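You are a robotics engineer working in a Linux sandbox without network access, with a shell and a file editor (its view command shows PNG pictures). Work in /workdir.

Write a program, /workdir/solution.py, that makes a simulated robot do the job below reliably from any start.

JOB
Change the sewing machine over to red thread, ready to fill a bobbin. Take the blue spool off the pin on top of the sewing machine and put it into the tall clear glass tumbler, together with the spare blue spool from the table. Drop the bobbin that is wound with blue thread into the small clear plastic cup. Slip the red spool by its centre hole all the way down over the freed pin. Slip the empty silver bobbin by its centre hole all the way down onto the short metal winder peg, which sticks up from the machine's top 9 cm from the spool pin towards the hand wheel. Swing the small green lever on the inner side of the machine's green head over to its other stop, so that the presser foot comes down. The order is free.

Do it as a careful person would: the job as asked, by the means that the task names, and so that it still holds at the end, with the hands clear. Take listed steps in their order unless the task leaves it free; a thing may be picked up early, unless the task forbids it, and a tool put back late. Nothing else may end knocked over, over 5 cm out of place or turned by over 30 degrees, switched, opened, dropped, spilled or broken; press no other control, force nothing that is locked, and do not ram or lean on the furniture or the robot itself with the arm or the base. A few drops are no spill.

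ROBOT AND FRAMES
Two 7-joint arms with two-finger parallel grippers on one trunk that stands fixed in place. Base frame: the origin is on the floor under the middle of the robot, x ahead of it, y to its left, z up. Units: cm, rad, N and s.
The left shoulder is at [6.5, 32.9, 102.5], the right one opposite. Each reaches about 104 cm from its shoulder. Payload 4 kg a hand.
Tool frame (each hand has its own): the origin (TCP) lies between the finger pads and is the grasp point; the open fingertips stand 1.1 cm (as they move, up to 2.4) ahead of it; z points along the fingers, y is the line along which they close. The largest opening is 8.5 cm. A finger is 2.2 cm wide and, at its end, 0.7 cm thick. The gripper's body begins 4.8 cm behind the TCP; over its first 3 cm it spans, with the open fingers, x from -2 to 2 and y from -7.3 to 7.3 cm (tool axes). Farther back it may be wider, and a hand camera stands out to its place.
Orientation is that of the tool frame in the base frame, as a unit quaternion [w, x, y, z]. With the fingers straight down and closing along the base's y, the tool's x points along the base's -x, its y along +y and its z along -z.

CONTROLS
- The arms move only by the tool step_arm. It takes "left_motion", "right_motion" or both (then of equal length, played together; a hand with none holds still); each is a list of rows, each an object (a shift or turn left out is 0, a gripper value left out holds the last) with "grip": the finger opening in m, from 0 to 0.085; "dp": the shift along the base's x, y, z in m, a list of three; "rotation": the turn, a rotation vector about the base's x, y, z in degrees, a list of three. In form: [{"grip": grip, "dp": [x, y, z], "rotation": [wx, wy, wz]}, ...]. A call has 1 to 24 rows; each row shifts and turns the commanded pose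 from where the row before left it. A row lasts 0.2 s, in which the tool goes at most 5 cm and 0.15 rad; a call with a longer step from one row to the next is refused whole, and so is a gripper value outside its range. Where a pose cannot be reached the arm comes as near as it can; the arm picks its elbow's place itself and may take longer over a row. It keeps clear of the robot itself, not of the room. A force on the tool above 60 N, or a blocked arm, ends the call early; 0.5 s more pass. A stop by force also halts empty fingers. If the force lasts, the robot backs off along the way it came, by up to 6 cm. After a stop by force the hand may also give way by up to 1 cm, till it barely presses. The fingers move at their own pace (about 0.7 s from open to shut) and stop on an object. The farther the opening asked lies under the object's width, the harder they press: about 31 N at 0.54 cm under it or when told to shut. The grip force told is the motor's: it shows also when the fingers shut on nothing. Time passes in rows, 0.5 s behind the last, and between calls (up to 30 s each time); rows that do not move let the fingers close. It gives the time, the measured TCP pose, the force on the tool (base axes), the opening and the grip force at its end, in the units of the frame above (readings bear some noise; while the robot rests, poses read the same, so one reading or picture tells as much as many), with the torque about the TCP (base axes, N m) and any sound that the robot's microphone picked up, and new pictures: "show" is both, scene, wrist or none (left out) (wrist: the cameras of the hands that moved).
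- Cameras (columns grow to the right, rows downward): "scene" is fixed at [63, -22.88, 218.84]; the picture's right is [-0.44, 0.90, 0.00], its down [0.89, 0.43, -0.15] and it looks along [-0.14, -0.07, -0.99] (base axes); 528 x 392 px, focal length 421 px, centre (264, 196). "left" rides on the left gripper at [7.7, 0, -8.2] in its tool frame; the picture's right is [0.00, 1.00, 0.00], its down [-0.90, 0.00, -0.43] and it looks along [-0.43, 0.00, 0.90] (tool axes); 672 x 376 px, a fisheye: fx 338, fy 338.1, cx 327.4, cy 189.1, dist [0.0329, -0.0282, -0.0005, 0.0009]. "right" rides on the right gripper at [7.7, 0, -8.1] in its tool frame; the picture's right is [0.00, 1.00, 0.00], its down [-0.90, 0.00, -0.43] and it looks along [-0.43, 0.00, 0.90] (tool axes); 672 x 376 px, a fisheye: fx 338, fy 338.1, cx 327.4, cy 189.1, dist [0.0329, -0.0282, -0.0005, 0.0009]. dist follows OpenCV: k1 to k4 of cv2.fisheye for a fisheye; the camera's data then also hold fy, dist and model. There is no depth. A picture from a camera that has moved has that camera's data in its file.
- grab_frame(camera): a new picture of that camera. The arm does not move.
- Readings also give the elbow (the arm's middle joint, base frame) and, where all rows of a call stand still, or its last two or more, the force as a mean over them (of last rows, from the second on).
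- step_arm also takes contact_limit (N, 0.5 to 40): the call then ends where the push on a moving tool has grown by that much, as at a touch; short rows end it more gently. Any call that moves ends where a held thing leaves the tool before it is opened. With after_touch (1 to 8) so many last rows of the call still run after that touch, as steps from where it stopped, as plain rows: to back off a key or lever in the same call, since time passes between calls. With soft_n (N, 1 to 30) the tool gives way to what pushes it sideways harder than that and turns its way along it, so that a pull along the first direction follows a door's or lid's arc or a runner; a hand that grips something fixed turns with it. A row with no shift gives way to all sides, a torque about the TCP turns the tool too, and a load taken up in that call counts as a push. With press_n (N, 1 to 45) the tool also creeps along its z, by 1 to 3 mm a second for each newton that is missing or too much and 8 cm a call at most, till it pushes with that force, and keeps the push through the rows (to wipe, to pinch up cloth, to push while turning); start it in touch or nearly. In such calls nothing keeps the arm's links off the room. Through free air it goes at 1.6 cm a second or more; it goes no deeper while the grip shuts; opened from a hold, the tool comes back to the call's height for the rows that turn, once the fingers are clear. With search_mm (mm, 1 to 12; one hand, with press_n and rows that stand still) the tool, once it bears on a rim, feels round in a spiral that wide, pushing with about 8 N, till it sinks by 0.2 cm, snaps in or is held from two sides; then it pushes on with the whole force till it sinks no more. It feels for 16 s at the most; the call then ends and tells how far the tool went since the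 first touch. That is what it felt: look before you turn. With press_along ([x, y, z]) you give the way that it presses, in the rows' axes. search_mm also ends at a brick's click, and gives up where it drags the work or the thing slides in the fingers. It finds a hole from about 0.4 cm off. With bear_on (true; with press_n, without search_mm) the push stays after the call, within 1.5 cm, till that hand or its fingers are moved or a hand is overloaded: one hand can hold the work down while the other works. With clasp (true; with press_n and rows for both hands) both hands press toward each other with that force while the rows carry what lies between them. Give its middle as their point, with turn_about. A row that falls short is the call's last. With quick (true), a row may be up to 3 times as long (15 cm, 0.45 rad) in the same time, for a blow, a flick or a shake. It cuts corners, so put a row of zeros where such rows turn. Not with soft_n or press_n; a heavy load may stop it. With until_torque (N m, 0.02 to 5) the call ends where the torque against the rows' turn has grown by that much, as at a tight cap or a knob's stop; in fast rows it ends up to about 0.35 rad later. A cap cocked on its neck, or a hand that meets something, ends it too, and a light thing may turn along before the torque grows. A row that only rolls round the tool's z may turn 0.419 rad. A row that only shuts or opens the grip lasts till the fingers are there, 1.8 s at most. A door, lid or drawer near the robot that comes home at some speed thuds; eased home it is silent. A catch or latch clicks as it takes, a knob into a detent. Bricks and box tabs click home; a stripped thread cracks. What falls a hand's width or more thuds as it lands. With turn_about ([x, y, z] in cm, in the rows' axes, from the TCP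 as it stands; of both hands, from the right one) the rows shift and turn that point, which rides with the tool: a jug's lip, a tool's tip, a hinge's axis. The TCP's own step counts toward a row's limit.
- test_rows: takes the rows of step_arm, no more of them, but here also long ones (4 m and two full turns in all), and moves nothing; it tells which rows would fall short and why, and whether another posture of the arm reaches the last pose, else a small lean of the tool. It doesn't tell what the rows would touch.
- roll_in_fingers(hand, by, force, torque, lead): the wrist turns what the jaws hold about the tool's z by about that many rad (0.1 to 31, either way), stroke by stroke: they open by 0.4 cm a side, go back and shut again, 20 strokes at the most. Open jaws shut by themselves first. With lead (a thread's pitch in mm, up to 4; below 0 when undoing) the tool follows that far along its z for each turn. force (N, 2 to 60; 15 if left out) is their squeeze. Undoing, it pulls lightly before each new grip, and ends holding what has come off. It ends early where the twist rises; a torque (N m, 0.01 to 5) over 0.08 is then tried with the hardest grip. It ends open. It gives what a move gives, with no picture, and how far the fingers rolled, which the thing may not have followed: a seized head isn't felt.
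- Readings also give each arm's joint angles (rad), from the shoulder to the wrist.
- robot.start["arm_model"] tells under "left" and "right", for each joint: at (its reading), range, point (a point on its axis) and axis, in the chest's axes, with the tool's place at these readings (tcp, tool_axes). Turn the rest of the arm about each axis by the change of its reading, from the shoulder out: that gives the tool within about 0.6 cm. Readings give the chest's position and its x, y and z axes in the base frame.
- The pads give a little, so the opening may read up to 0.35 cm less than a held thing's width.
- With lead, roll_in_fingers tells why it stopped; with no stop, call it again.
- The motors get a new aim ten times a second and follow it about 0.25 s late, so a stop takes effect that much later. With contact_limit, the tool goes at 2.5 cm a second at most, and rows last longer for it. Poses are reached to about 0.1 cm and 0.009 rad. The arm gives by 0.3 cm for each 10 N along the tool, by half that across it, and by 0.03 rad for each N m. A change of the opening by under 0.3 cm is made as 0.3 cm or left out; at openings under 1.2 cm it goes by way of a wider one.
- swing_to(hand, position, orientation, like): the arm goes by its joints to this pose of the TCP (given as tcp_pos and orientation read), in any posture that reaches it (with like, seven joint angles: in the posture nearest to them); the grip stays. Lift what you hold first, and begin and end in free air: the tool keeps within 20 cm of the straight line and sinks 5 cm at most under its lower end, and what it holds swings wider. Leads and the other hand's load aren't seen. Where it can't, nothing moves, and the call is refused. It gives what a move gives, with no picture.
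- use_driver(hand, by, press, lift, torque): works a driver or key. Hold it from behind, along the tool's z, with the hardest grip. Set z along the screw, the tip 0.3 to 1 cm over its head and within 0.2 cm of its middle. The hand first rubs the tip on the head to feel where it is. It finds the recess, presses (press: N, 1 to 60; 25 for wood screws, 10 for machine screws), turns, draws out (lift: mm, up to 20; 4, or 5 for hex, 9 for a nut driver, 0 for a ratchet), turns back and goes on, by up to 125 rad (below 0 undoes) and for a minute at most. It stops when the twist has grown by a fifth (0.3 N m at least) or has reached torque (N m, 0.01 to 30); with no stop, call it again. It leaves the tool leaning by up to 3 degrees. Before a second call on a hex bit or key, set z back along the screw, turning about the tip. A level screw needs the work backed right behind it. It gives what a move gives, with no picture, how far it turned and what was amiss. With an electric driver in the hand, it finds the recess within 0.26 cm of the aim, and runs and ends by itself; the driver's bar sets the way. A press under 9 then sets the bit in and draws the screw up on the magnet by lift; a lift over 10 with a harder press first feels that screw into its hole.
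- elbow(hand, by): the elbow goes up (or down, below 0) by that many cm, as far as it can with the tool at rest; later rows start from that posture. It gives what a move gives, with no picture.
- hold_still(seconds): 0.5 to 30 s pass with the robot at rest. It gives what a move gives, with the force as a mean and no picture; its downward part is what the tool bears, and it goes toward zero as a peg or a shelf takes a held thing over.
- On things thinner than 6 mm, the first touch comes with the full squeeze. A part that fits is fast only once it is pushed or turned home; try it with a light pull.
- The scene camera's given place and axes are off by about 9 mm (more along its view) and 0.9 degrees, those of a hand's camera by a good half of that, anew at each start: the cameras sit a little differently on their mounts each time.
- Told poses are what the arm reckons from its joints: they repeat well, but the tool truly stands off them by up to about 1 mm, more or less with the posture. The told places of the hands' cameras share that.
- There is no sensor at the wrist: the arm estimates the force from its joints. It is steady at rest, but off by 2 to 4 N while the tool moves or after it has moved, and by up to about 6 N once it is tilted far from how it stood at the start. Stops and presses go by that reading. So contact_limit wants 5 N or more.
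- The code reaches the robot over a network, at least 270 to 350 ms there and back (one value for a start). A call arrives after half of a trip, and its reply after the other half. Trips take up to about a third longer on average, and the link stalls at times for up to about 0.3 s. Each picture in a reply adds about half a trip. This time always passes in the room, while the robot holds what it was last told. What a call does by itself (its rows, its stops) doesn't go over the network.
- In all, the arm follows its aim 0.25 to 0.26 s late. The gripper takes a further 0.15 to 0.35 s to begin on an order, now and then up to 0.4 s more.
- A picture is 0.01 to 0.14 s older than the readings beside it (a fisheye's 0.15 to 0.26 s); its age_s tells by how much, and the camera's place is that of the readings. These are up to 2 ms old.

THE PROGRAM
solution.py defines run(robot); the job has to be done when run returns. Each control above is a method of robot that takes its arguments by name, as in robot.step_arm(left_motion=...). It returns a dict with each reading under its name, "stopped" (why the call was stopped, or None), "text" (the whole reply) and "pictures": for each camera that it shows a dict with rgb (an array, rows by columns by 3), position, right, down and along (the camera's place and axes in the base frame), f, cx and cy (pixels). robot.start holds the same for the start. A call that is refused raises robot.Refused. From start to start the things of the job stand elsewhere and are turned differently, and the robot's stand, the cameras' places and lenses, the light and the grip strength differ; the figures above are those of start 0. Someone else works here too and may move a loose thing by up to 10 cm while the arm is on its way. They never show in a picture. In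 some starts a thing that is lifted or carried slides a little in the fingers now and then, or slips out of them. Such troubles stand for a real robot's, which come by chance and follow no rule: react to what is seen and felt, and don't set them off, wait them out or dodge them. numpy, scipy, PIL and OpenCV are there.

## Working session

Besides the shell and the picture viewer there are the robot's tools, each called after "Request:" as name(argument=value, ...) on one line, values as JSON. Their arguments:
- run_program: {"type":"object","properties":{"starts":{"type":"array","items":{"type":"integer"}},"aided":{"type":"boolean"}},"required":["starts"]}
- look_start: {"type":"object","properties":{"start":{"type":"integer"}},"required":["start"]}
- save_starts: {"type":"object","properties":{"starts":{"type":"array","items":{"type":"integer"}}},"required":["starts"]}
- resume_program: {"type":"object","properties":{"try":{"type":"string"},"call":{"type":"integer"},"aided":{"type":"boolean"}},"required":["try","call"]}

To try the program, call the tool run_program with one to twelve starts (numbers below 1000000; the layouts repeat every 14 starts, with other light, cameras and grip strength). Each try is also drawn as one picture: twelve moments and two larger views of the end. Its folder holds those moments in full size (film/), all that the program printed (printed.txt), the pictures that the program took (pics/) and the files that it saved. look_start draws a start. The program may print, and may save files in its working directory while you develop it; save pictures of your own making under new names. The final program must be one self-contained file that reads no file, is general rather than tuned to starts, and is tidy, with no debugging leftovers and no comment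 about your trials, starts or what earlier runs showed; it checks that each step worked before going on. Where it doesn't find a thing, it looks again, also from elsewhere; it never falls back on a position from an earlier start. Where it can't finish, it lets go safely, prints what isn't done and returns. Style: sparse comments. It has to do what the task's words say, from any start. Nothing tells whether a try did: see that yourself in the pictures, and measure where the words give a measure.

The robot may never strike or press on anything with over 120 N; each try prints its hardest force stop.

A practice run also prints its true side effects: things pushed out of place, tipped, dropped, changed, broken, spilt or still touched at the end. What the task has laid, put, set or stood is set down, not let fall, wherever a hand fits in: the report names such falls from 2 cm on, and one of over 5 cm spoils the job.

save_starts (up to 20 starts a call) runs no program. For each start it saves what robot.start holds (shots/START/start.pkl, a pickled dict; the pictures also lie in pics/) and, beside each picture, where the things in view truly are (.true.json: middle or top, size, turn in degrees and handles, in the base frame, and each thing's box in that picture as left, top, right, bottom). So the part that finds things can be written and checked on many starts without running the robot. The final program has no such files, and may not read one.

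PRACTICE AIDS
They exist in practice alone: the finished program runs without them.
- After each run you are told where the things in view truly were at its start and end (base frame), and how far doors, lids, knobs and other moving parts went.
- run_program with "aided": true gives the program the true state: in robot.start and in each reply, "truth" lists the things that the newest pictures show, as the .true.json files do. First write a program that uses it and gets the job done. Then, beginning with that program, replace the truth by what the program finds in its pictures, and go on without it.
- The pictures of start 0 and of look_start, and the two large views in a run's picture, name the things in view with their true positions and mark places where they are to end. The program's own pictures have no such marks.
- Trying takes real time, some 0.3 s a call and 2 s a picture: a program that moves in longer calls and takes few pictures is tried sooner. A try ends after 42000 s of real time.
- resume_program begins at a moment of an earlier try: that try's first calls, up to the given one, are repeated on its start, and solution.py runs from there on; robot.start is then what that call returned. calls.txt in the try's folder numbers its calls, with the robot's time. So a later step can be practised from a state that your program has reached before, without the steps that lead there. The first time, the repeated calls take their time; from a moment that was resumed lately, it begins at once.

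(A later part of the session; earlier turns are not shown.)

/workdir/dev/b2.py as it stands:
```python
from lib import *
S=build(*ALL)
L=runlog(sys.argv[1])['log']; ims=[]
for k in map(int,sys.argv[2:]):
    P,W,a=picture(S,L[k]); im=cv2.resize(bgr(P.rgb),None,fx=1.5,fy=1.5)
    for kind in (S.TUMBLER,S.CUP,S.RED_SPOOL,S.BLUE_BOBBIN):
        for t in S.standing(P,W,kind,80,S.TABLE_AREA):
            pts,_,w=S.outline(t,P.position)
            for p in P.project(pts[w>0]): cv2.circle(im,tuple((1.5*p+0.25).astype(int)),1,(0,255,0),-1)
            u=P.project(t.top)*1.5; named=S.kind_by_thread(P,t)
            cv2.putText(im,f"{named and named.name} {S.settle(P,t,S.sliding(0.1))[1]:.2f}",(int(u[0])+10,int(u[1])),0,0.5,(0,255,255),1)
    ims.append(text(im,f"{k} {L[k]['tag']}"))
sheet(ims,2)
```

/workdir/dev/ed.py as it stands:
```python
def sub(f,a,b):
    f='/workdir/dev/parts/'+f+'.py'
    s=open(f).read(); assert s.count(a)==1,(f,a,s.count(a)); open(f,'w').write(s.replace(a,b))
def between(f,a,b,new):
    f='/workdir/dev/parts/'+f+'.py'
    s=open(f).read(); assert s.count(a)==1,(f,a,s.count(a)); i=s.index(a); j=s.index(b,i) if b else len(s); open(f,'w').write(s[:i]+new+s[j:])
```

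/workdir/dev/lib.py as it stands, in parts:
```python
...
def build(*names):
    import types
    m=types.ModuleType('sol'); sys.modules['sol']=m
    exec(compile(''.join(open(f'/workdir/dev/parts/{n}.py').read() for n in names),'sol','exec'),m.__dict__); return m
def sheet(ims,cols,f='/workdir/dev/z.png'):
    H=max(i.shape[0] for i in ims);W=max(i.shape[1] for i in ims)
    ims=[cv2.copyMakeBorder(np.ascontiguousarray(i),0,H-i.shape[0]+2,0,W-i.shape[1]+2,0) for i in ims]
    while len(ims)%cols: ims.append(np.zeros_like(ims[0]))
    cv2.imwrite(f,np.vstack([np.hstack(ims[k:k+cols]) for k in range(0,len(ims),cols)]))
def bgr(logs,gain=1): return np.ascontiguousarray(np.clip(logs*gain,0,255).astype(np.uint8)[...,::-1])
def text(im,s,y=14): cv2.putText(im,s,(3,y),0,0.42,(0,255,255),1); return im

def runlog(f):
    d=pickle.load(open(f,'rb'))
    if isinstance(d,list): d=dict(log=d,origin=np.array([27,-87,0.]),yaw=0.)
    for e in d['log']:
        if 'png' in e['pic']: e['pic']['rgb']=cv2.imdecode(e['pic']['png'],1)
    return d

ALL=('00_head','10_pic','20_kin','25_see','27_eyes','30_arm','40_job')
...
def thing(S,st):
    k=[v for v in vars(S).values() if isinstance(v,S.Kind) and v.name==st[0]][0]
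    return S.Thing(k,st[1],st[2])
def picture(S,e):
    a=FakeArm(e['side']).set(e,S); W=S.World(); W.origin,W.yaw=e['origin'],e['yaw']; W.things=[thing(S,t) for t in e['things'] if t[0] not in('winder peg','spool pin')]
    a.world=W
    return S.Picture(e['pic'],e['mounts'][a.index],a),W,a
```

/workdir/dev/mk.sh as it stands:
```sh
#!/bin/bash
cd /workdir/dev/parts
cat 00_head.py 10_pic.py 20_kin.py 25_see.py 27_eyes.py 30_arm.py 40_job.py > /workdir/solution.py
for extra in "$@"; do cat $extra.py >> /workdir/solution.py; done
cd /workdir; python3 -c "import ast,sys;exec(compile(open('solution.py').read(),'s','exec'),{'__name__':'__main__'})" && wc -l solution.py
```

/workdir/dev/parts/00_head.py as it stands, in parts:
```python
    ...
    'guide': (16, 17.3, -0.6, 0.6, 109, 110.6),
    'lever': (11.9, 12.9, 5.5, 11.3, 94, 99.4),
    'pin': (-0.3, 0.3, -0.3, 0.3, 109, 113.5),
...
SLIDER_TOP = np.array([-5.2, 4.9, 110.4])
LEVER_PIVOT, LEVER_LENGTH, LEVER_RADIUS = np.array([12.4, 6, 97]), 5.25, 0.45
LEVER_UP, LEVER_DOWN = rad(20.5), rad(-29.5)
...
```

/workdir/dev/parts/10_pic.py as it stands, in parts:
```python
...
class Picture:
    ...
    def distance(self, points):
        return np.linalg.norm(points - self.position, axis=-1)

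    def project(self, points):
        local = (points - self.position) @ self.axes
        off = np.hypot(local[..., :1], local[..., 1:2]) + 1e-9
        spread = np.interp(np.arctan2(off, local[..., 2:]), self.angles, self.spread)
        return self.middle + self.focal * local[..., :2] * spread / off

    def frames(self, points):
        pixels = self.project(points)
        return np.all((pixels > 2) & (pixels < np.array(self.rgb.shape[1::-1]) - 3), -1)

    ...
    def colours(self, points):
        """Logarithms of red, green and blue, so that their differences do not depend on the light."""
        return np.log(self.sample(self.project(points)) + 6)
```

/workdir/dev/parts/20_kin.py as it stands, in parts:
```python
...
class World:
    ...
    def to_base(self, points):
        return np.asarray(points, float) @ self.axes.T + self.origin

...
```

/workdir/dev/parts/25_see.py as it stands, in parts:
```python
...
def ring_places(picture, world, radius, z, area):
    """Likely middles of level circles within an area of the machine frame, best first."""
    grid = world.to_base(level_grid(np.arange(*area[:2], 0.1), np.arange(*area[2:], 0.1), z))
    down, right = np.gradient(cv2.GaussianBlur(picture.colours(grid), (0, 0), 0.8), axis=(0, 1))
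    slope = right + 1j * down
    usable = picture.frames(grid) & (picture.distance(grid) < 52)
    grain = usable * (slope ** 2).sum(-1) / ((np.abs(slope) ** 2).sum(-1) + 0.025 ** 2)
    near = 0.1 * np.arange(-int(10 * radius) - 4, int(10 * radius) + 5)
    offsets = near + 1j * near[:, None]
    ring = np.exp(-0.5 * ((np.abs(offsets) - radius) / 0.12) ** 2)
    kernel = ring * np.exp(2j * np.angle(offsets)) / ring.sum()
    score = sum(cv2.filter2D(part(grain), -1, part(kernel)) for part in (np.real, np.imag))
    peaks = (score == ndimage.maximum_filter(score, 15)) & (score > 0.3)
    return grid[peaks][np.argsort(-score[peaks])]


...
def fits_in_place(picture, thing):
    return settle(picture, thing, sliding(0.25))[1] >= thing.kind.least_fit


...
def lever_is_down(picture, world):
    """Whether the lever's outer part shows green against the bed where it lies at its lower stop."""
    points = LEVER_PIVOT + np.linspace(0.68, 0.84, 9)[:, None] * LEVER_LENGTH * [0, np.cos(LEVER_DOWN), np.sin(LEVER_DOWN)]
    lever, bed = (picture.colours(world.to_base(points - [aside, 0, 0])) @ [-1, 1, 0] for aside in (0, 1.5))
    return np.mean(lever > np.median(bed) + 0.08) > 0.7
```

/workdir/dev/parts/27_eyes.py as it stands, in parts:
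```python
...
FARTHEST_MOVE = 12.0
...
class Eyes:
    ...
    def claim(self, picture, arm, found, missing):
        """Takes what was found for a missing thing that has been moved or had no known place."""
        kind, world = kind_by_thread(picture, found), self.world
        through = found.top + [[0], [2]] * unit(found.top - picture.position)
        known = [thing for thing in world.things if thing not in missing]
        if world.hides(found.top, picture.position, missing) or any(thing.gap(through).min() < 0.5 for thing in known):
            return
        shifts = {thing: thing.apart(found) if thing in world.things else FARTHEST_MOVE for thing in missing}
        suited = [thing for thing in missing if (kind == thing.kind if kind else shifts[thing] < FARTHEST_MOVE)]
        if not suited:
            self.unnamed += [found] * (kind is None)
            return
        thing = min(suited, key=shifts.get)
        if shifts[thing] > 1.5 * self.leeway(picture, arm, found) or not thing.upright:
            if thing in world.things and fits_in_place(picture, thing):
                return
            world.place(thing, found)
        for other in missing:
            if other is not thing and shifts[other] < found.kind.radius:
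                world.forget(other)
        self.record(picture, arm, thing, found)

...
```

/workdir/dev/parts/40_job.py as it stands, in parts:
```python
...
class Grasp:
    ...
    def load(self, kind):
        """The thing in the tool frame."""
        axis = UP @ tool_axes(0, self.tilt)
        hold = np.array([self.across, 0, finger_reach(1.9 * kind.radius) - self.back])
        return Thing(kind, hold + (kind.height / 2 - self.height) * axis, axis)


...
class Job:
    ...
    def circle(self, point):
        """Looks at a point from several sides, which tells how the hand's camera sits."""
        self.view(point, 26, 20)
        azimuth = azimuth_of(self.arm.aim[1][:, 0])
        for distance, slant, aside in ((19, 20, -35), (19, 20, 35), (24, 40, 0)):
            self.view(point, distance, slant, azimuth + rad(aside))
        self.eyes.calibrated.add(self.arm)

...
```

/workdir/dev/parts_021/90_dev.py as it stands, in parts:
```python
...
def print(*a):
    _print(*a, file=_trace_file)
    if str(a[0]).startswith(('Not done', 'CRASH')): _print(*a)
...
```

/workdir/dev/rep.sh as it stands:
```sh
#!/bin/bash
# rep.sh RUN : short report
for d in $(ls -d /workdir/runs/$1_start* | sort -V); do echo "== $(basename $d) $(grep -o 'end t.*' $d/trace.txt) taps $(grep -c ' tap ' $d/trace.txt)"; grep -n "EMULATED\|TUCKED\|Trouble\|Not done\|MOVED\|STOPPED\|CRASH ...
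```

View /workdir/dev/z.png

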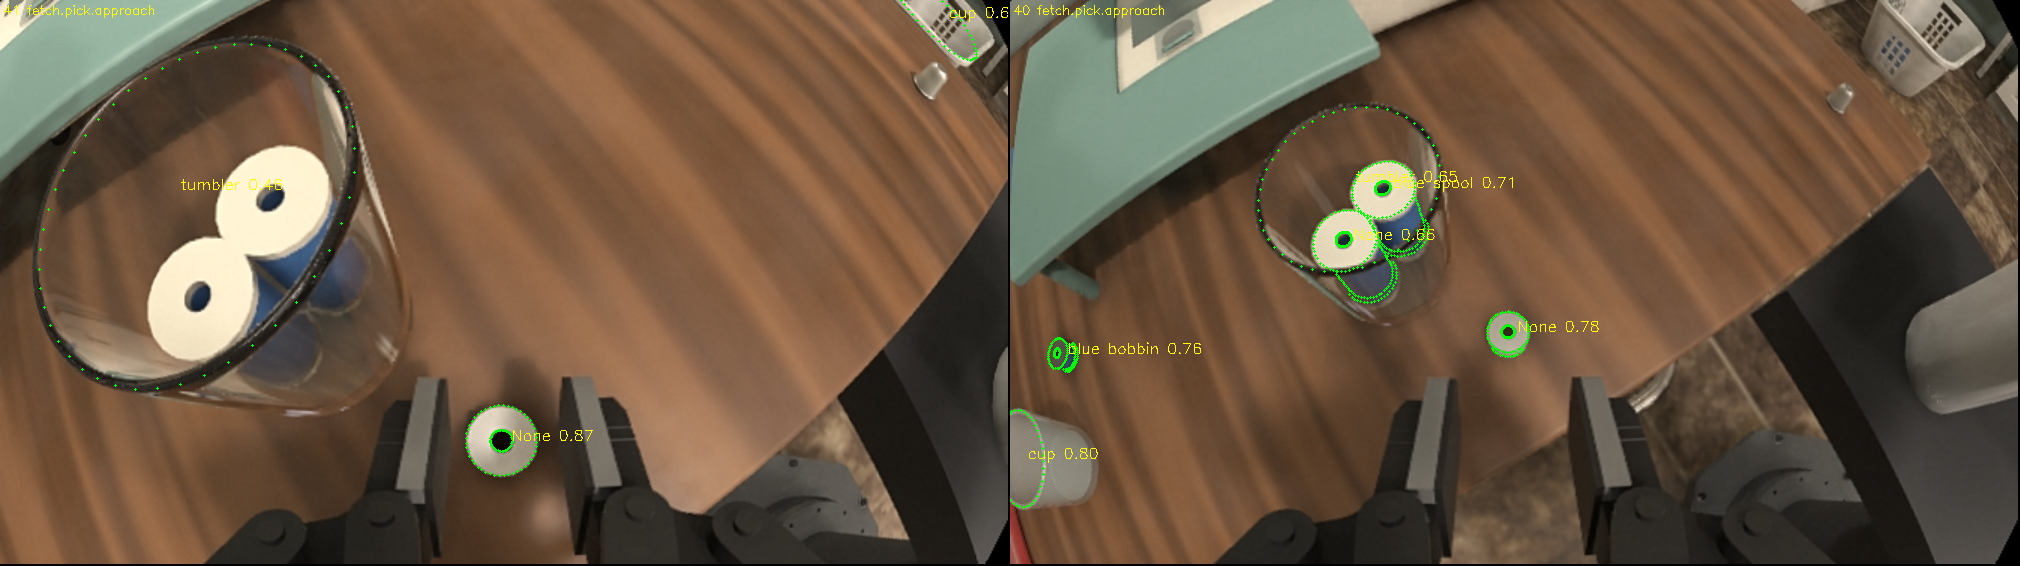

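```bash
cd /workdir/dev; cat > e6.py <<'EOF'
from ed import *
sub('25_see',"usable = picture.frames(grid) & (picture.distance(grid) < 52)","usable = picture.frames(grid) & (picture.distance(grid) < min(52, 2.8 * (picture.position[2] - z)))")
sub('27_eyes',"if thing in world.things and fits_in_place(picture, thing):","too_far = thing.kind.rim and shifts[thing] > FARTHEST_MOVE\n            if thing in world.things and (too_far or fits_in_place(picture, thing)):")
EOF
python3 e6.py; ./mk.sh 90_dev t_slip
```

```text
1885 solution.py
```

Request:
run_program(starts=[29,32,34,38], aided=true)

```text
start 29: the program ran to its end; ended at 567 s after 331 calls; force stops 0; side effects: empty bobbin was dropped, not set down; spool in use was dropped, not set down; red spool was dropped, not set down; picture: runs/025_start29/film.png
truly, at the start (base frame, cm): thread spool middle [80.6, -42.4, 111.5], turned 135.0 degrees; tumbler middle [64.6, -8.3, 84.6], turned 132.0 degrees; thread spool middle [78.8, -4.8, 82.5], turned 161.0 degrees; bobbin middle [88.4, -3.5, 80.6], turned 135.0 degrees; dosing cup middle [84.5, 3.5, 82.6], turned 65.0 degrees; thread spool middle [54.7, -18.6, 82.5], turned -88.0 degrees; spool pin top [80.6, -42.4, 109.1], turned -135.0 degrees; bobbin middle [61.6, -15.8, 80.6], turned -40.0 degrees; bobbin winder top [73.2, -47.0, 109.4], turned -135.0 degrees; presser foot lever middle [84.0, -27.8, 97.7], turned to 50.0 degrees (shut 0.0, open 50.0); thimble middle [42.4, -35.4, 81.0], turned 135.0 degrees; sewing machine speed dial middle [66.7, -42.0, 99.0], turned to 55.0 degrees (shut 0.0, open 110.0); sewing machine power switch middle [64.6, -44.1, 90.5], turned to -0.0 degrees (shut 0.0, open 50.0); sewing machine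 hand wheel middle [66.9, -53.3, 102.5], turned to -0.0 degrees (shut 0.0, open 360.0); bobbin winder slider middle [73.5, -42.6, 109.8], slid to 0.0 (shut 0.0, open 2.0); bobbin winder spindle middle [73.2, -47.0, 109.7], turned to 0.0 degrees (shut 0.0, open 360.0)
truly, at the end (base frame, cm): thread spool middle [63.2, -7.3, 83.7], turned -94.0 degrees; tumbler middle [64.5, -8.2, 84.6], turned 133.0 degrees; thread spool middle [70.5, -4.5, 81.3], turned -97.0 degrees; bobbin middle [84.4, 4.7, 81.3], turned -21.0 degrees; dosing cup middle [84.5, 3.5, 82.6], turned 65.0 degrees; thread spool middle [80.6, -42.5, 111.5], turned 60.0 degrees; spool pin top [80.6, -42.4, 109.1], turned -135.0 degrees; bobbin middle [73.2, -47.0, 110.0], turned 150.0 degrees; bobbin winder top [73.2, -47.0, 109.4], turned -128.0 degrees; presser foot lever middle [84.1, -27.9, 96.0], turned to -0.0 degrees (shut 0.0, open 50.0); thimble middle [42.4, -35.4, 81.0], turned 135.0 degrees; sewing machine speed dial middle [66.7, -42.0, 99.0], turned to 55.0 degrees (shut 0.0, open 110.0); sewing machine power switch middle [64.6, -44.1, 90.5], turned to -0.0 degrees (shut 0.0, open 50.0); sewing machine hand wheel middle [66.9, -53.3, 102.5], turned to 0.0 degrees (shut 0.0, open 360.0); bobbin winder slider middle [73.5, -42.6, 109.8], slid to 0.0 (shut 0.0, open 2.0)
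truly, parts that move: presser foot lever turns from 0 (shut) to 50 (open) degrees: 50 at the start, -0 to 50 on the way, -0 at the end; sewing machine speed dial turns from 0 (shut) to 110 (open) degrees: 55 at the start, 55 to 55 on the way, 55 at the end; sewing machine power switch turns from 0 (shut) to 50 (open) degrees: -0 at the start, -0 to -0 on the way, -0 at the end; sewing machine hand wheel turns from 0 (shut) to 360 (open) degrees: -0 at the start, -0 to -0 on the way, 0 at the end; bobbin winder slider slides from 0 (shut) to 20 (open) mm: 0 at the start, 0 to 0 on the way, 0 at the end; bobbin winder spindle turns from 0 (shut) to 360 (open) degrees: 0 at the start, -0.1 to 7 on the way, 7 at the end; sewing machine run button slides from 0 (shut) to 3 (open) mm: -0 at the start, -0 to -0 on the way, -0 at the end; needle drawer slides from 0 (shut) to 336 (open) mm: 0 at the start, 0 to 0 on the way, 0 at the end
Not done: spare blue spool into the tumbler
Not done: presser foot down

start 32: the program ran to its end; ended at 812 s after 376 calls; force stops 0; side effects: none; picture: runs/025_start32/film.png
truly, at the start (base frame, cm): thread spool middle [47.0, -57.0, 111.5], turned 90.0 degrees; tumbler middle [63.7, -22.8, 84.6], turned 169.0 degrees; thread spool middle [72.0, -24.5, 82.5], turned 80.0 degrees; bobbin middle [83.9, -26.7, 80.6], turned -144.0 degrees; dosing cup middle [88.2, -43.0, 82.6], turned -64.0 degrees; thread spool middle [44.2, -22.6, 82.5], turned -134.0 degrees; spool pin top [47.0, -57.0, 109.1], turned 180.0 degrees; bobbin middle [50.0, -29.4, 80.6], turned 167.0 degrees; bobbin winder top [38.5, -55.0, 109.4], turned 180.0 degrees; presser foot lever middle [59.7, -49.1, 97.7], turned to 50.0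 degrees (shut 0.0, open 50.0); sewing machine hand wheel middle [29.6, -55.0, 102.5], turned to -0.0 degrees (shut 0.0, open 360.0); sewing machine plug middle [25.0, -83.7, 100.0], turned -180.0 degrees; bobbin winder spindle middle [38.5, -55.0, 109.7], turned to 0.0 degrees (shut 0.0, open 360.0); bobbin winder slider middle [41.8, -52.1, 109.8], slid to 0.0 (shut 0.0, open 2.0); sewing machine speed dial middle [37.5, -46.9, 99.0], turned to 55.0 degrees (shut 0.0, open 110.0); sewing machine cord middle [28.2, -76.4, 84.1]
truly, at the end (base frame, cm): thread spool middle [65.1, -23.6, 83.7], turned 98.0 degrees; tumbler middle [63.7, -22.8, 84.6], turned 169.0 degrees; thread spool middle [62.5, -22.1, 83.7], turned 87.0 degrees; bobbin middle [88.2, -43.2, 81.0], turned -163.0 degrees; dosing cup middle [88.2, -43.0, 82.6], turned -64.0 degrees; thread spool middle [47.0, -57.0, 111.5], turned -139.0 degrees; spool pin top [47.0, -57.0, 109.1], turned -180.0 degrees; bobbin middle [46.5, -29.4, 80.9], turned 178.0 degrees; bobbin winder top [38.5, -55.0, 109.4], turned -180.0 degrees; presser foot lever middle [59.7, -49.2, 96.0], turned to -0.0 degrees (shut 0.0, open 50.0); sewing machine hand wheel middle [29.6, -55.0, 102.5], turned to 0.0 degrees (shut 0.0, open 360.0); sewing machine plug middle [25.0, -83.7, 100.0], turned -180.0 degrees; bobbin winder spindle middle [38.5, -55.0, 109.7], turned to 0.0 degrees (shut 0.0, open 360.0); bobbin winder slider middle [41.8, -52.1, 109.8], slid to 0.0 (shut 0.0, open 2.0); sewing machine speed dial middle [37.5, -46.9, 99.0], turned to 55.0 degrees (shut 0.0, open 110.0); sewing machine cord middle [28.2, -76.4, 84.1]
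truly, parts that move: presser foot lever turns from 0 (shut) to 50 (open) degrees: 50 at the start, -0 to 50 on the way, -0 at the end; sewing machine hand wheel turns from 0 (shut) to 360 (open) degrees: -0 at the start, -0 to -0 on the way, 0 at the end; bobbin winder spindle turns from 0 (shut) to 360 (open) degrees: 0 at the start, 0 to 0 on the way, 0 at the end; bobbin winder slider slides from 0 (shut) to 20 (open) mm: 0 at the start, 0 to 0 on the way, 0 at the end; sewing machine speed dial turns from 0 (shut) to 110 (open) degrees: 55 at the start, 55 to 55 on the way, 55 at the end; sewing machine run button slides from 0 (shut) to 3 (open) mm: -0 at the start, -0 to -0 on the way, -0 at the end; sewing machine power switch turns from 0 (shut) to 50 (open) degrees: -0 at the start, -0 to -0 on the way, -0 at the end; needle drawer slides from 0 (shut) to 336 (open) mm: 0 at the start, 0 to 0 on the way, 0 at the end
Not done: empty bobbin onto the winder peg

start 34: the program ran to its end; ended at 1955 s after 838 calls; force stops 0; side effects: empty bobbin on the floor; picture: runs/025_start34/film.png
truly, at the start (base frame, cm): thread spool middle [87.0, 27.0, 111.5], turned 180.0 degrees; tumbler middle [53.0, 40.7, 84.6], turned 85.0 degrees; thread spool middle [62.7, 58.5, 82.5], turned 3.0 degrees; bobbin middle [66.8, 65.1, 80.6], turned 83.0 degrees; dosing cup middle [73.1, 67.9, 82.6], turned -119.0 degrees; thread spool middle [58.6, 26.8, 82.5], turned -163.0 degrees; spool pin top [87.0, 27.0, 109.1], turned -90.0 degrees; bobbin middle [59.1, 33.7, 80.6], turned -144.0 degrees; bobbin winder top [85.0, 18.5, 109.4], turned -90.0 degrees; presser foot lever middle [79.1, 39.7, 97.7], turned to 50.0 degrees (shut 0.0, open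 50.0); sewing machine speed dial middle [76.9, 17.5, 99.0], turned to 55.0 degrees (shut 0.0, open 110.0)
truly, at the end (base frame, cm): thread spool middle [52.0, 41.8, 83.7], turned -48.0 degrees; tumbler middle [53.1, 40.7, 84.6], turned 86.0 degrees; thread spool middle [54.1, 39.6, 83.7], turned -51.0 degrees; bobbin middle [73.8, 67.8, 81.0], turned 75.0 degrees; dosing cup middle [73.1, 67.9, 82.6], turned -119.0 degrees; thread spool middle [87.0, 27.0, 111.5], turned 19.0 degrees; spool pin top [87.0, 27.0, 109.1], turned -90.0 degrees; bobbin winder top [85.0, 18.5, 109.4], turned -90.0 degrees; presser foot lever middle [79.2, 39.7, 96.0], turned to -0.0 degrees (shut 0.0, open 50.0); sewing machine speed dial middle [76.9, 17.5, 99.0], turned to 55.0 degrees (shut 0.0, open 110.0)
truly, parts that move: presser foot lever turns from 0 (shut) to 50 (open) degrees: 50 at the start, -0 to 50 on the way, -0 at the end; sewing machine speed dial turns from 0 (shut) to 110 (open) degrees: 55 at the start, 55 to 55 on the way, 55 at the end; bobbin winder slider slides from 0 (shut) to 20 (open) mm: 0 at the start, 0 to 0 on the way, 0 at the end; bobbin winder spindle turns from 0 (shut) to 360 (open) degrees: 0 at the start, 0 to 0 on the way, -0 at the end; sewing machine hand wheel turns from 0 (shut) to 360 (open) degrees: -0 at the start, -0 to -0 on the way, -0 at the end; sewing machine power switch turns from 0 (shut) to 50 (open) degrees: -0 at the start, -0 to -0 on the way, -0 at the end; sewing machine run button slides from 0 (shut) to 3 (open) mm: -0 at the start, -0 to -0 on the way, -0 at the end; needle drawer slides from 0 (shut) to 336 (open) mm: 0 at the start, 0 to 0 on the way, 0 at the end
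Not done: empty bobbin onto the winder peg

start 38: the program ran to its end; ended at 526 s after 276 calls; force stops 0; side effects: none; picture: runs/025_start38/film.png
truly, at the start (base frame, cm): thread spool middle [80.6, -14.1, 111.5], turned 135.0 degrees; tumbler middle [68.7, 15.4, 84.6], turned 153.0 degrees; thread spool middle [76.5, 30.8, 82.5], turned -54.0 degrees; bobbin middle [88.4, 29.4, 80.6], turned -130.0 degrees; dosing cup middle [99.0, 26.2, 82.6], turned 51.0 degrees; thread spool middle [51.5, 3.0, 82.5], turned -108.0 degrees; spool pin top [80.6, -14.1, 109.1], turned -135.0 degrees; bobbin middle [63.6, 5.6, 80.6], turned -4.0 degrees; bobbin winder top [73.2, -18.7, 109.4], turned -135.0 degrees; presser foot lever middle [84.0, 0.4, 97.7], turned to 50.0 degrees (shut 0.0, open 50.0); sewing machine hand wheel middle [66.9, -25.1, 102.5], turned to -0.0 degrees (shut 0.0, open 360.0); sewing machine speed dial middle [66.7, -13.7, 99.0], turned to 55.0 degrees (shut 0.0, open 110.0); bobbin winder spindle middle [73.2, -18.7, 109.7], turned to 0.0 degrees (shut 0.0, open 360.0); sewing machine power switch middle [64.6, -15.8, 90.5], turned to -0.0 degrees (shut 0.0, open 50.0); bobbin winder slider middle [73.5, -14.4, 109.8], slid to 0.0 (shut 0.0, open 2.0); thimble middle [42.4, -7.1, 81.0], turned 135.0 degrees
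truly, at the end (base frame, cm): thread spool middle [69.5, 16.2, 83.7], turned 155.0 degrees; tumbler middle [68.6, 15.3, 84.6], turned 150.0 degrees; thread spool middle [67.1, 14.6, 83.7], turned -69.0 degrees; bobbin middle [99.0, 26.2, 81.0], turned -162.0 degrees; dosing cup middle [99.0, 26.2, 82.6], turned 50.0 degrees; thread spool middle [80.7, -14.1, 111.5], turned 120.0 degrees; spool pin top [80.6, -14.1, 109.1], turned -135.0 degrees; bobbin middle [73.2, -18.7, 110.0], turned -75.0 degrees; bobbin winder top [73.2, -18.7, 109.4], turned -137.0 degrees; presser foot lever middle [84.1, 0.4, 96.0], turned to -0.0 degrees (shut 0.0, open 50.0); sewing machine hand wheel middle [66.9, -25.1, 102.5], turned to 0.0 degrees (shut 0.0, open 360.0); sewing machine speed dial middle [66.7, -13.7, 99.0], turned to 55.0 degrees (shut 0.0, open 110.0); bobbin winder spindle middle [73.2, -18.7, 109.7], turned to -1.6 degrees (shut 0.0, open 360.0); sewing machine power switch middle [64.6, -15.8, 90.5], turned to -0.0 degrees (shut 0.0, open 50.0); bobbin winder slider middle [73.5, -14.4, 109.8], slid to 0.0 (shut 0.0, open 2.0); thimble middle [42.4, -7.1, 81.0], turned 135.0 degrees
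truly, parts that move: presser foot lever turns from 0 (shut) to 50 (open) degrees: 50 at the start, -0 to 50 on the way, -0 at the end; sewing machine hand wheel turns from 0 (shut) to 360 (open) degrees: -0 at the start, -0 to -0 on the way, 0 at the end; sewing machine speed dial turns from 0 (shut) to 110 (open) degrees: 55 at the start, 55 to 55 on the way, 55 at the end; bobbin winder spindle turns from 0 (shut) to 360 (open) degrees: 0 at the start, -2.4 to 0 on the way, -1.6 at the end; sewing machine power switch turns from 0 (shut) to 50 (open) degrees: -0 at the start, -0 to -0 on the way, -0 at the end; bobbin winder slider slides from 0 (shut) to 20 (open) mm: 0 at the start, 0 to 0 on the way, 0 at the end; sewing machine run button slides from 0 (shut) to 3 (open) mm: -0 at the start, -0 to -0 on the way, -0 at the end; bobbin cover slides from 0 (shut) to 36 (open) mm: 0 at the start, 0 to 0 on the way, 0 at the end
```

```bash
cd /workdir/dev; ./rep.sh 025 40
```

```text
== 025_start29 end t 567.0 taps 6
24:   SOUND heard: thud t 50.4
25:EMULATED SLIP blue spool [16.4  30.87 99.98] op 0.0
26:Trouble: the blue spool left the fingers
28:lose blue spool t 52.7
32:shift_aside blue spool   t 55.8
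41:Trouble: no grasp suits the blue spool
51:   SOUND heard: thud t 78.0
52:EMULATED SLIP blue spool [ -0.39  20.   120.71] op 0.0
53:Trouble: the blue spool left the fingers
55:lose blue spool t 79.6
59:shift_aside blue spool   t 83.4
103:   SOUND heard: thud t 189.2
104:EMULATED SLIP red spool [ -0.84  23.85 105.32] op 0.0
105:Trouble: the red spool left the fingers
107:lose red spool t 190.8
111:shift_aside red spool   t 194.0
176:   SOUND heard: thud t 331.1
177:EMULATED SLIP empty bobbin [ -3.87  32.14 105.1 ] op 0.0
178:Trouble: the empty bobbin left the fingers
180:lose empty bobbin t 332.6
239:Trouble: the lever is not down
245:Trouble: the lever is not down
248:shift_aside blue spool   t 471.0
257:Trouble: no grasp suits the blue spool
260:shift_aside blue spool   t 473.8
269:Trouble: no grasp suits the blue spool
275:Trouble: the lever is not down
281:Trouble: the lever is not down
284:shift_aside blue spool   t 512.1
293:Trouble: no grasp suits the blue spool
296:shift_aside blue spool   t 514.8
305:Trouble: no grasp suits the blue spool
311:Trouble: the lever is not down
317:Trouble: the lever is not down
320:Not done: spare blue spool into the tumbler
321:Not done: presser foot down
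== 025_start32 end t 812.3 taps 3
26:EMULATED SLIP blue spool [25.23 32.33 97.98] op 0.0
27:Trouble: the blue spool left the fingers
29:lose blue spool t 58.8
123:EMULATED SLIP empty bobbin [ 2.94 28.51 92.79] op 0.0
124:Trouble: the empty bobbin left the fingers
126:lose empty bobbin t 253.0
182:Trouble: the empty bobbin is not to be found
190:   MOVED blue bobbin [4.72 3.45 0.  ]
193:   MOVED blue bobbin [1.15 0.84 0.  ]
194:Trouble: no clear way leads there
275:Trouble: the empty bobbin is not to be found
303:shift_aside empty bobbin   t 759.6
312:Trouble: no grasp suits the empty bobbin
316:shift_aside empty bobbin   t 773.6
325:Trouble: no grasp suits the empty bobbin
329:shift_aside empty bobbin   t 785.8
338:Trouble: no grasp suits the empty bobbin
341:Not done: empty bobbin onto the winder peg
== 025_start34 end t 1954.8 taps 2
28:   SOUND heard: thud t 64.3
29:EMULATED SLIP blue spool [25.19 28.32 99.98] op 0.0
30:Trouble: the blue spool left the fingers
32:lose blue spool t 66.0
36:shift_aside blue spool   t 70.6
84:   SOUND heard: thud t 198.3
85:EMULATED SLIP blue spool [12.59 33.04 96.42] op 0.0
86:Trouble: the blue spool left the fingers
88:lose blue spool t 200.1
96:shift_aside blue spool   t 212.7
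143:   SOUND heard: thud t 329.2
144:EMULATED SLIP red spool [ -0.41  20.8  103.76] op 0.0
145:Trouble: the red spool left the fingers
147:lose red spool t 331.0
151:shift_aside red spool   t 334.1
211:   SOUND heard: thud t 469.0
212:   SOUND heard: thud t 470.5
213:EMULATED SLIP empty bobbin [  5.21  27.23 101.52] op 0.0
214:Trouble: the empty bobbin left the fingers
216:lose empty bobbin t 470.5
324:Trouble: the empty bobbin is not to be found
334:EMULATED SLIP blue bobbin [38.28 20.57 91.52] op 0.0
335:Trouble: the blue bobbin left the fingers
337:lose blue bobbin t 854.1
341:shift_aside blue bobbin   t 857.6
364:   MOVED blue bobbin [-1.12 -0.91  0.  ]
441:Trouble: the empty bobbin is not to be found
498:Trouble: the empty bobbin is not to be found
589:Trouble: the empty bobbin is not to be found
680:Trouble: the empty bobbin is not to be found
683:Not done: empty bobbin onto the winder peg
== 025_start38 end t 525.6 taps 5
83:EMULATED SLIP red spool [-9.32 32.4  95.93] op 0.0
84:Trouble: the red spool left the fingers
86:lose red spool t 215.3
90:shift_aside red spool   t 219.7
150:EMULATED SLIP empty bobbin [ 0.85 25.78 88.69] op 0.0
151:Trouble: the empty bobbin left the fingers
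153:lose empty bobbin t 344.9
200:EMULATED SLIP blue bobbin [34.97 25.61 89.96] op 0.0
201:Trouble: the blue bobbin left the fingers
203:lose blue bobbin t 446.0
```

```bash
cd /workdir/dev; cat > lev.py <<'EOF'
from lib import *
S=build(*ALL); ims=[]
for f in sorted(sum((glob.glob(f'/workdir/runs/{g}_start*/log.pkl') for g in sys.argv[1:]),[])):
    L=pickle.load(open(f,'rb'))['log']
    for k,e in enumerate(L):
        if e['tag'].endswith('lower_foot') or 'lower_foot.verify' in e['tag']:
            e['pic']['rgb']=cv2.imdecode(e['pic']['png'],1)
            P,W,a=picture(S,e); im=bgr(P.rgb)
            pts=S.LEVER_PIVOT + np.linspace(0.68, 0.84, 9)[:, None] * S.LEVER_LENGTH * [0, np.cos(S.LEVER_DOWN), np.sin(S.LEVER_DOWN)]
            u,v=P.project(W.to_base(pts[4])).astype(int)
            big=cv2.resize(im,None,fx=2,fy=2)
            for aside,c in((0,(0,0,255)),(1.5,(255,0,0))):
                for p in P.project(W.to_base(pts-[aside,0,0])): cv2.circle(big,tuple((2*p+.5).astype(int)),1,c,-1)
            big=cv2.copyMakeBorder(big,200,200,200,200,0)[2*v+40:2*v+320,2*u+60:2*u+340]
            ims.append(text(np.ascontiguousarray(big),f"{f.split('/')[-2]} {k} {S.lever_is_down(P,W)}")); break
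    del L
sheet(ims,6)
EOF
python3 lev.py 017 018 022 023 024 025
```

```text
(no output)
```

View /workdir/dev/z.png

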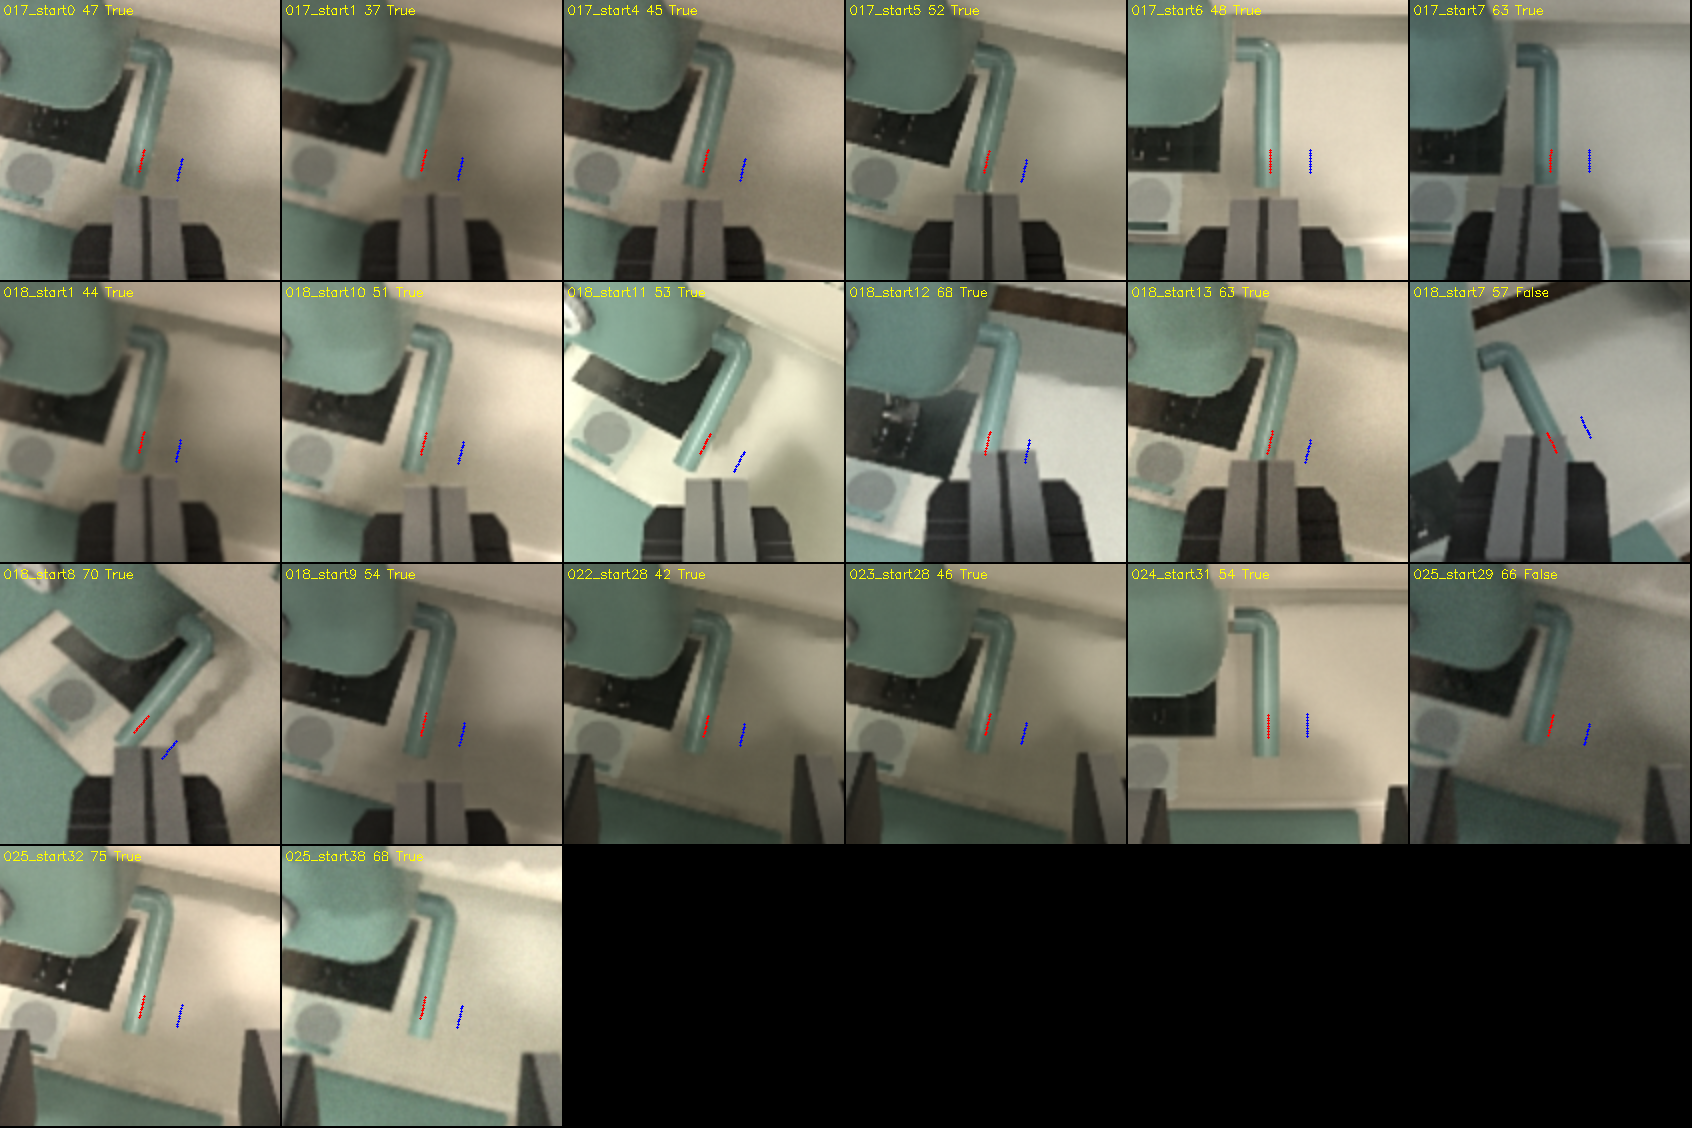

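```bash
cd /workdir/dev; cat > e7.py <<'EOF'
from ed import *
sub('00_head',"np.array([12.4, 6, 97])","np.array([12.55, 6, 97])")
sub('00_head',"'lever': (11.9, 12.9,","'lever': (12, 13.1,")
between('25_see',"    lever, bed = (picture.colours",None,"""    bed, *lines = (picture.colours(world.to_base(points + [aside, 0, 0])) @ [-1, 1, 0] for aside in (-1.7, -0.35, 0, 0.35))
    return any(np.mean(line > np.median(bed) + 0.08) > 0.7 for line in lines)
""")
EOF
python3 e7.py; python3 - <<'EOF'
from lib import *
S=build(*ALL)
# false positives while the lever is still up, in any view that sees the bed behind it
for f in ['/workdir/runs/025_start29/log.pkl']:
    L=runlog(f)['log']
    print([(k,S.lever_is_down(*picture(S,e)[:2])) for k,e in enumerate(L) if e['tag'].endswith('lower_foot')])
EOF
sed -n '123,135p;296,312p' ../runs/025_start32/trace.txt | cut -c1-170; python3 b2.py ../runs/025_start32/log.pkl 41 42 43 44
```

```text
[(66, True), (67, True), (68, True), (69, True), (70, True), (71, True)]
EMULATED SLIP empty bobbin [ 2.94 28.51 92.79] op 0.0
Trouble: the empty bobbin left the fingers
recover t 253.0
lose empty bobbin t 253.0
mount_bobbin t 254.1
    reach right az -75 q [-1.75 -1.28 -1.24  1.46 -0.67  1.58 -1.04] cpu0.3
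  [38] t256 locate.search.view r cpu1.7: tumbler[-0.02  0.05] blue_bobbin[0.02 0.01] yaw 0.5
    reach right az -61 q [-1.77 -1.48 -1.3   1.4  -0.72  1.31 -1.  ] cpu0.1
  [39] t260 locate.search.view r cpu1.7: tumbler[-0.02  0.08] blue_bobbin[0.04 0.01] yaw 0.5
    reach right az -76 q [-1.59 -1.53 -1.23  1.47 -0.62  1.62 -1.18] cpu0.1
  [40] t264 locate.search.view r cpu1.4: tumbler[-0.03  0.05] yaw 0.5
    reach right az -46 q [-1.99 -1.42 -1.41  1.28 -0.86  1.01 -0.76] cpu0.1
  [41] t268 locate.search.view r cpu1.7: cup[0.03 0.04] blue_bobbin[0.05 0.03] yaw 0.5
    reach right az -90 q [ 0.94  0.74  0.51  1.2   0.27  1.62 -2.1 ] cpu0.2
  [112] t752 locate.search.view r cpu1.5: tumbler[-0.02 -0.03] yaw 0.5
    reach right az -75 q [ 0.94  1.04  0.52  0.92  0.45  1.6  -1.96] cpu0.1
  [113] t756 locate.search.view r cpu1.6: tumbler[-0.02 -0.01] cup[ 0.02 -0.06] yaw 0.5
    reach right az -90 q [ 1.    0.68  0.52  1.33  0.27  1.57 -2.14] cpu0.1
  [114] t760 locate.search.view r cpu0.4: tumbler[-0.01 -0.01] empty_bobbin[  9.86 -16.23] yaw 0.5
    choose ([('r', 45), ('r', 30), ('r', 15), ('r', 56)], None) cpu0.4
shift_aside empty bobbin   t 759.6
    choose ([('r', 45), ('r', 25), ('r', 35), ('r', 15), ('r', 5), ('r', 58), ('r', 51), ('r', 66), ('l', 45), ('l', 25), ('l', 35), ('l', 15), ('l', 58), ('l', 51), ('l'
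    choose ([('r', 45), ('r', 25), ('r', 35), ('r', 15), ('r', 5), ('r', 58), ('r', 51), ('r', 66), ('l', 45), ('l', 25), ('l', 35), ('l', 15), ('l', 58), ('l', 51), ('l'
    choose ([('r', 45), ('r', 25), ('r', 35), ('r', 15), ('r', 5), ('r', 58), ('r', 51), ('r', 66), ('l', 45), ('l', 25), ('l', 35), ('l', 15), ('l', 5), ('l', 58), ('l',
    choose ([('r', 45), ('r', 25), ('r', 35), ('r', 15), ('r', 5), ('r', 58), ('r', 51), ('r', 66), ('l', 45), ('l', 25), ('l', 35), ('l', 15), ('l', 58), ('l', 51), ('l'
    choose ([('r', 45), ('r', 25), ('r', 35), ('r', 5), ('r', 15), ('r', 58), ('r', 51), ('l', 45), ('r', 66), ('l', 25), ('l', 35), ('l', 58), ('l', 51), ('l', 66)], Non
    choose ([('r', 45), ('r', 25), ('r', 35), ('r', 15), ('r', 5), ('r', 58), ('r', 51), ('r', 66), ('l', 45), ('l', 25), ('l', 35), ('l', 15), ('l', 5), ('l', 58), ('l',
    choose ([('r', 25), ('r', 45), ('r', 35), ('r', 15), ('r', 5), ('r', 58), ('r', 51), ('r', 66), ('l', 58), ('l', 66)], None) cpu0.7
    choose ([('r', 45), ('r', 25), ('r', 35), ('r', 15), ('r', 58), ('r', 51), ('r', 5), ('r', 66), ('l', 45), ('l', 25), ('l', 35), ('l', 15), ('l', 5), ('l', 58), ('l',
Trouble: no grasp suits the empty bobbin
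```

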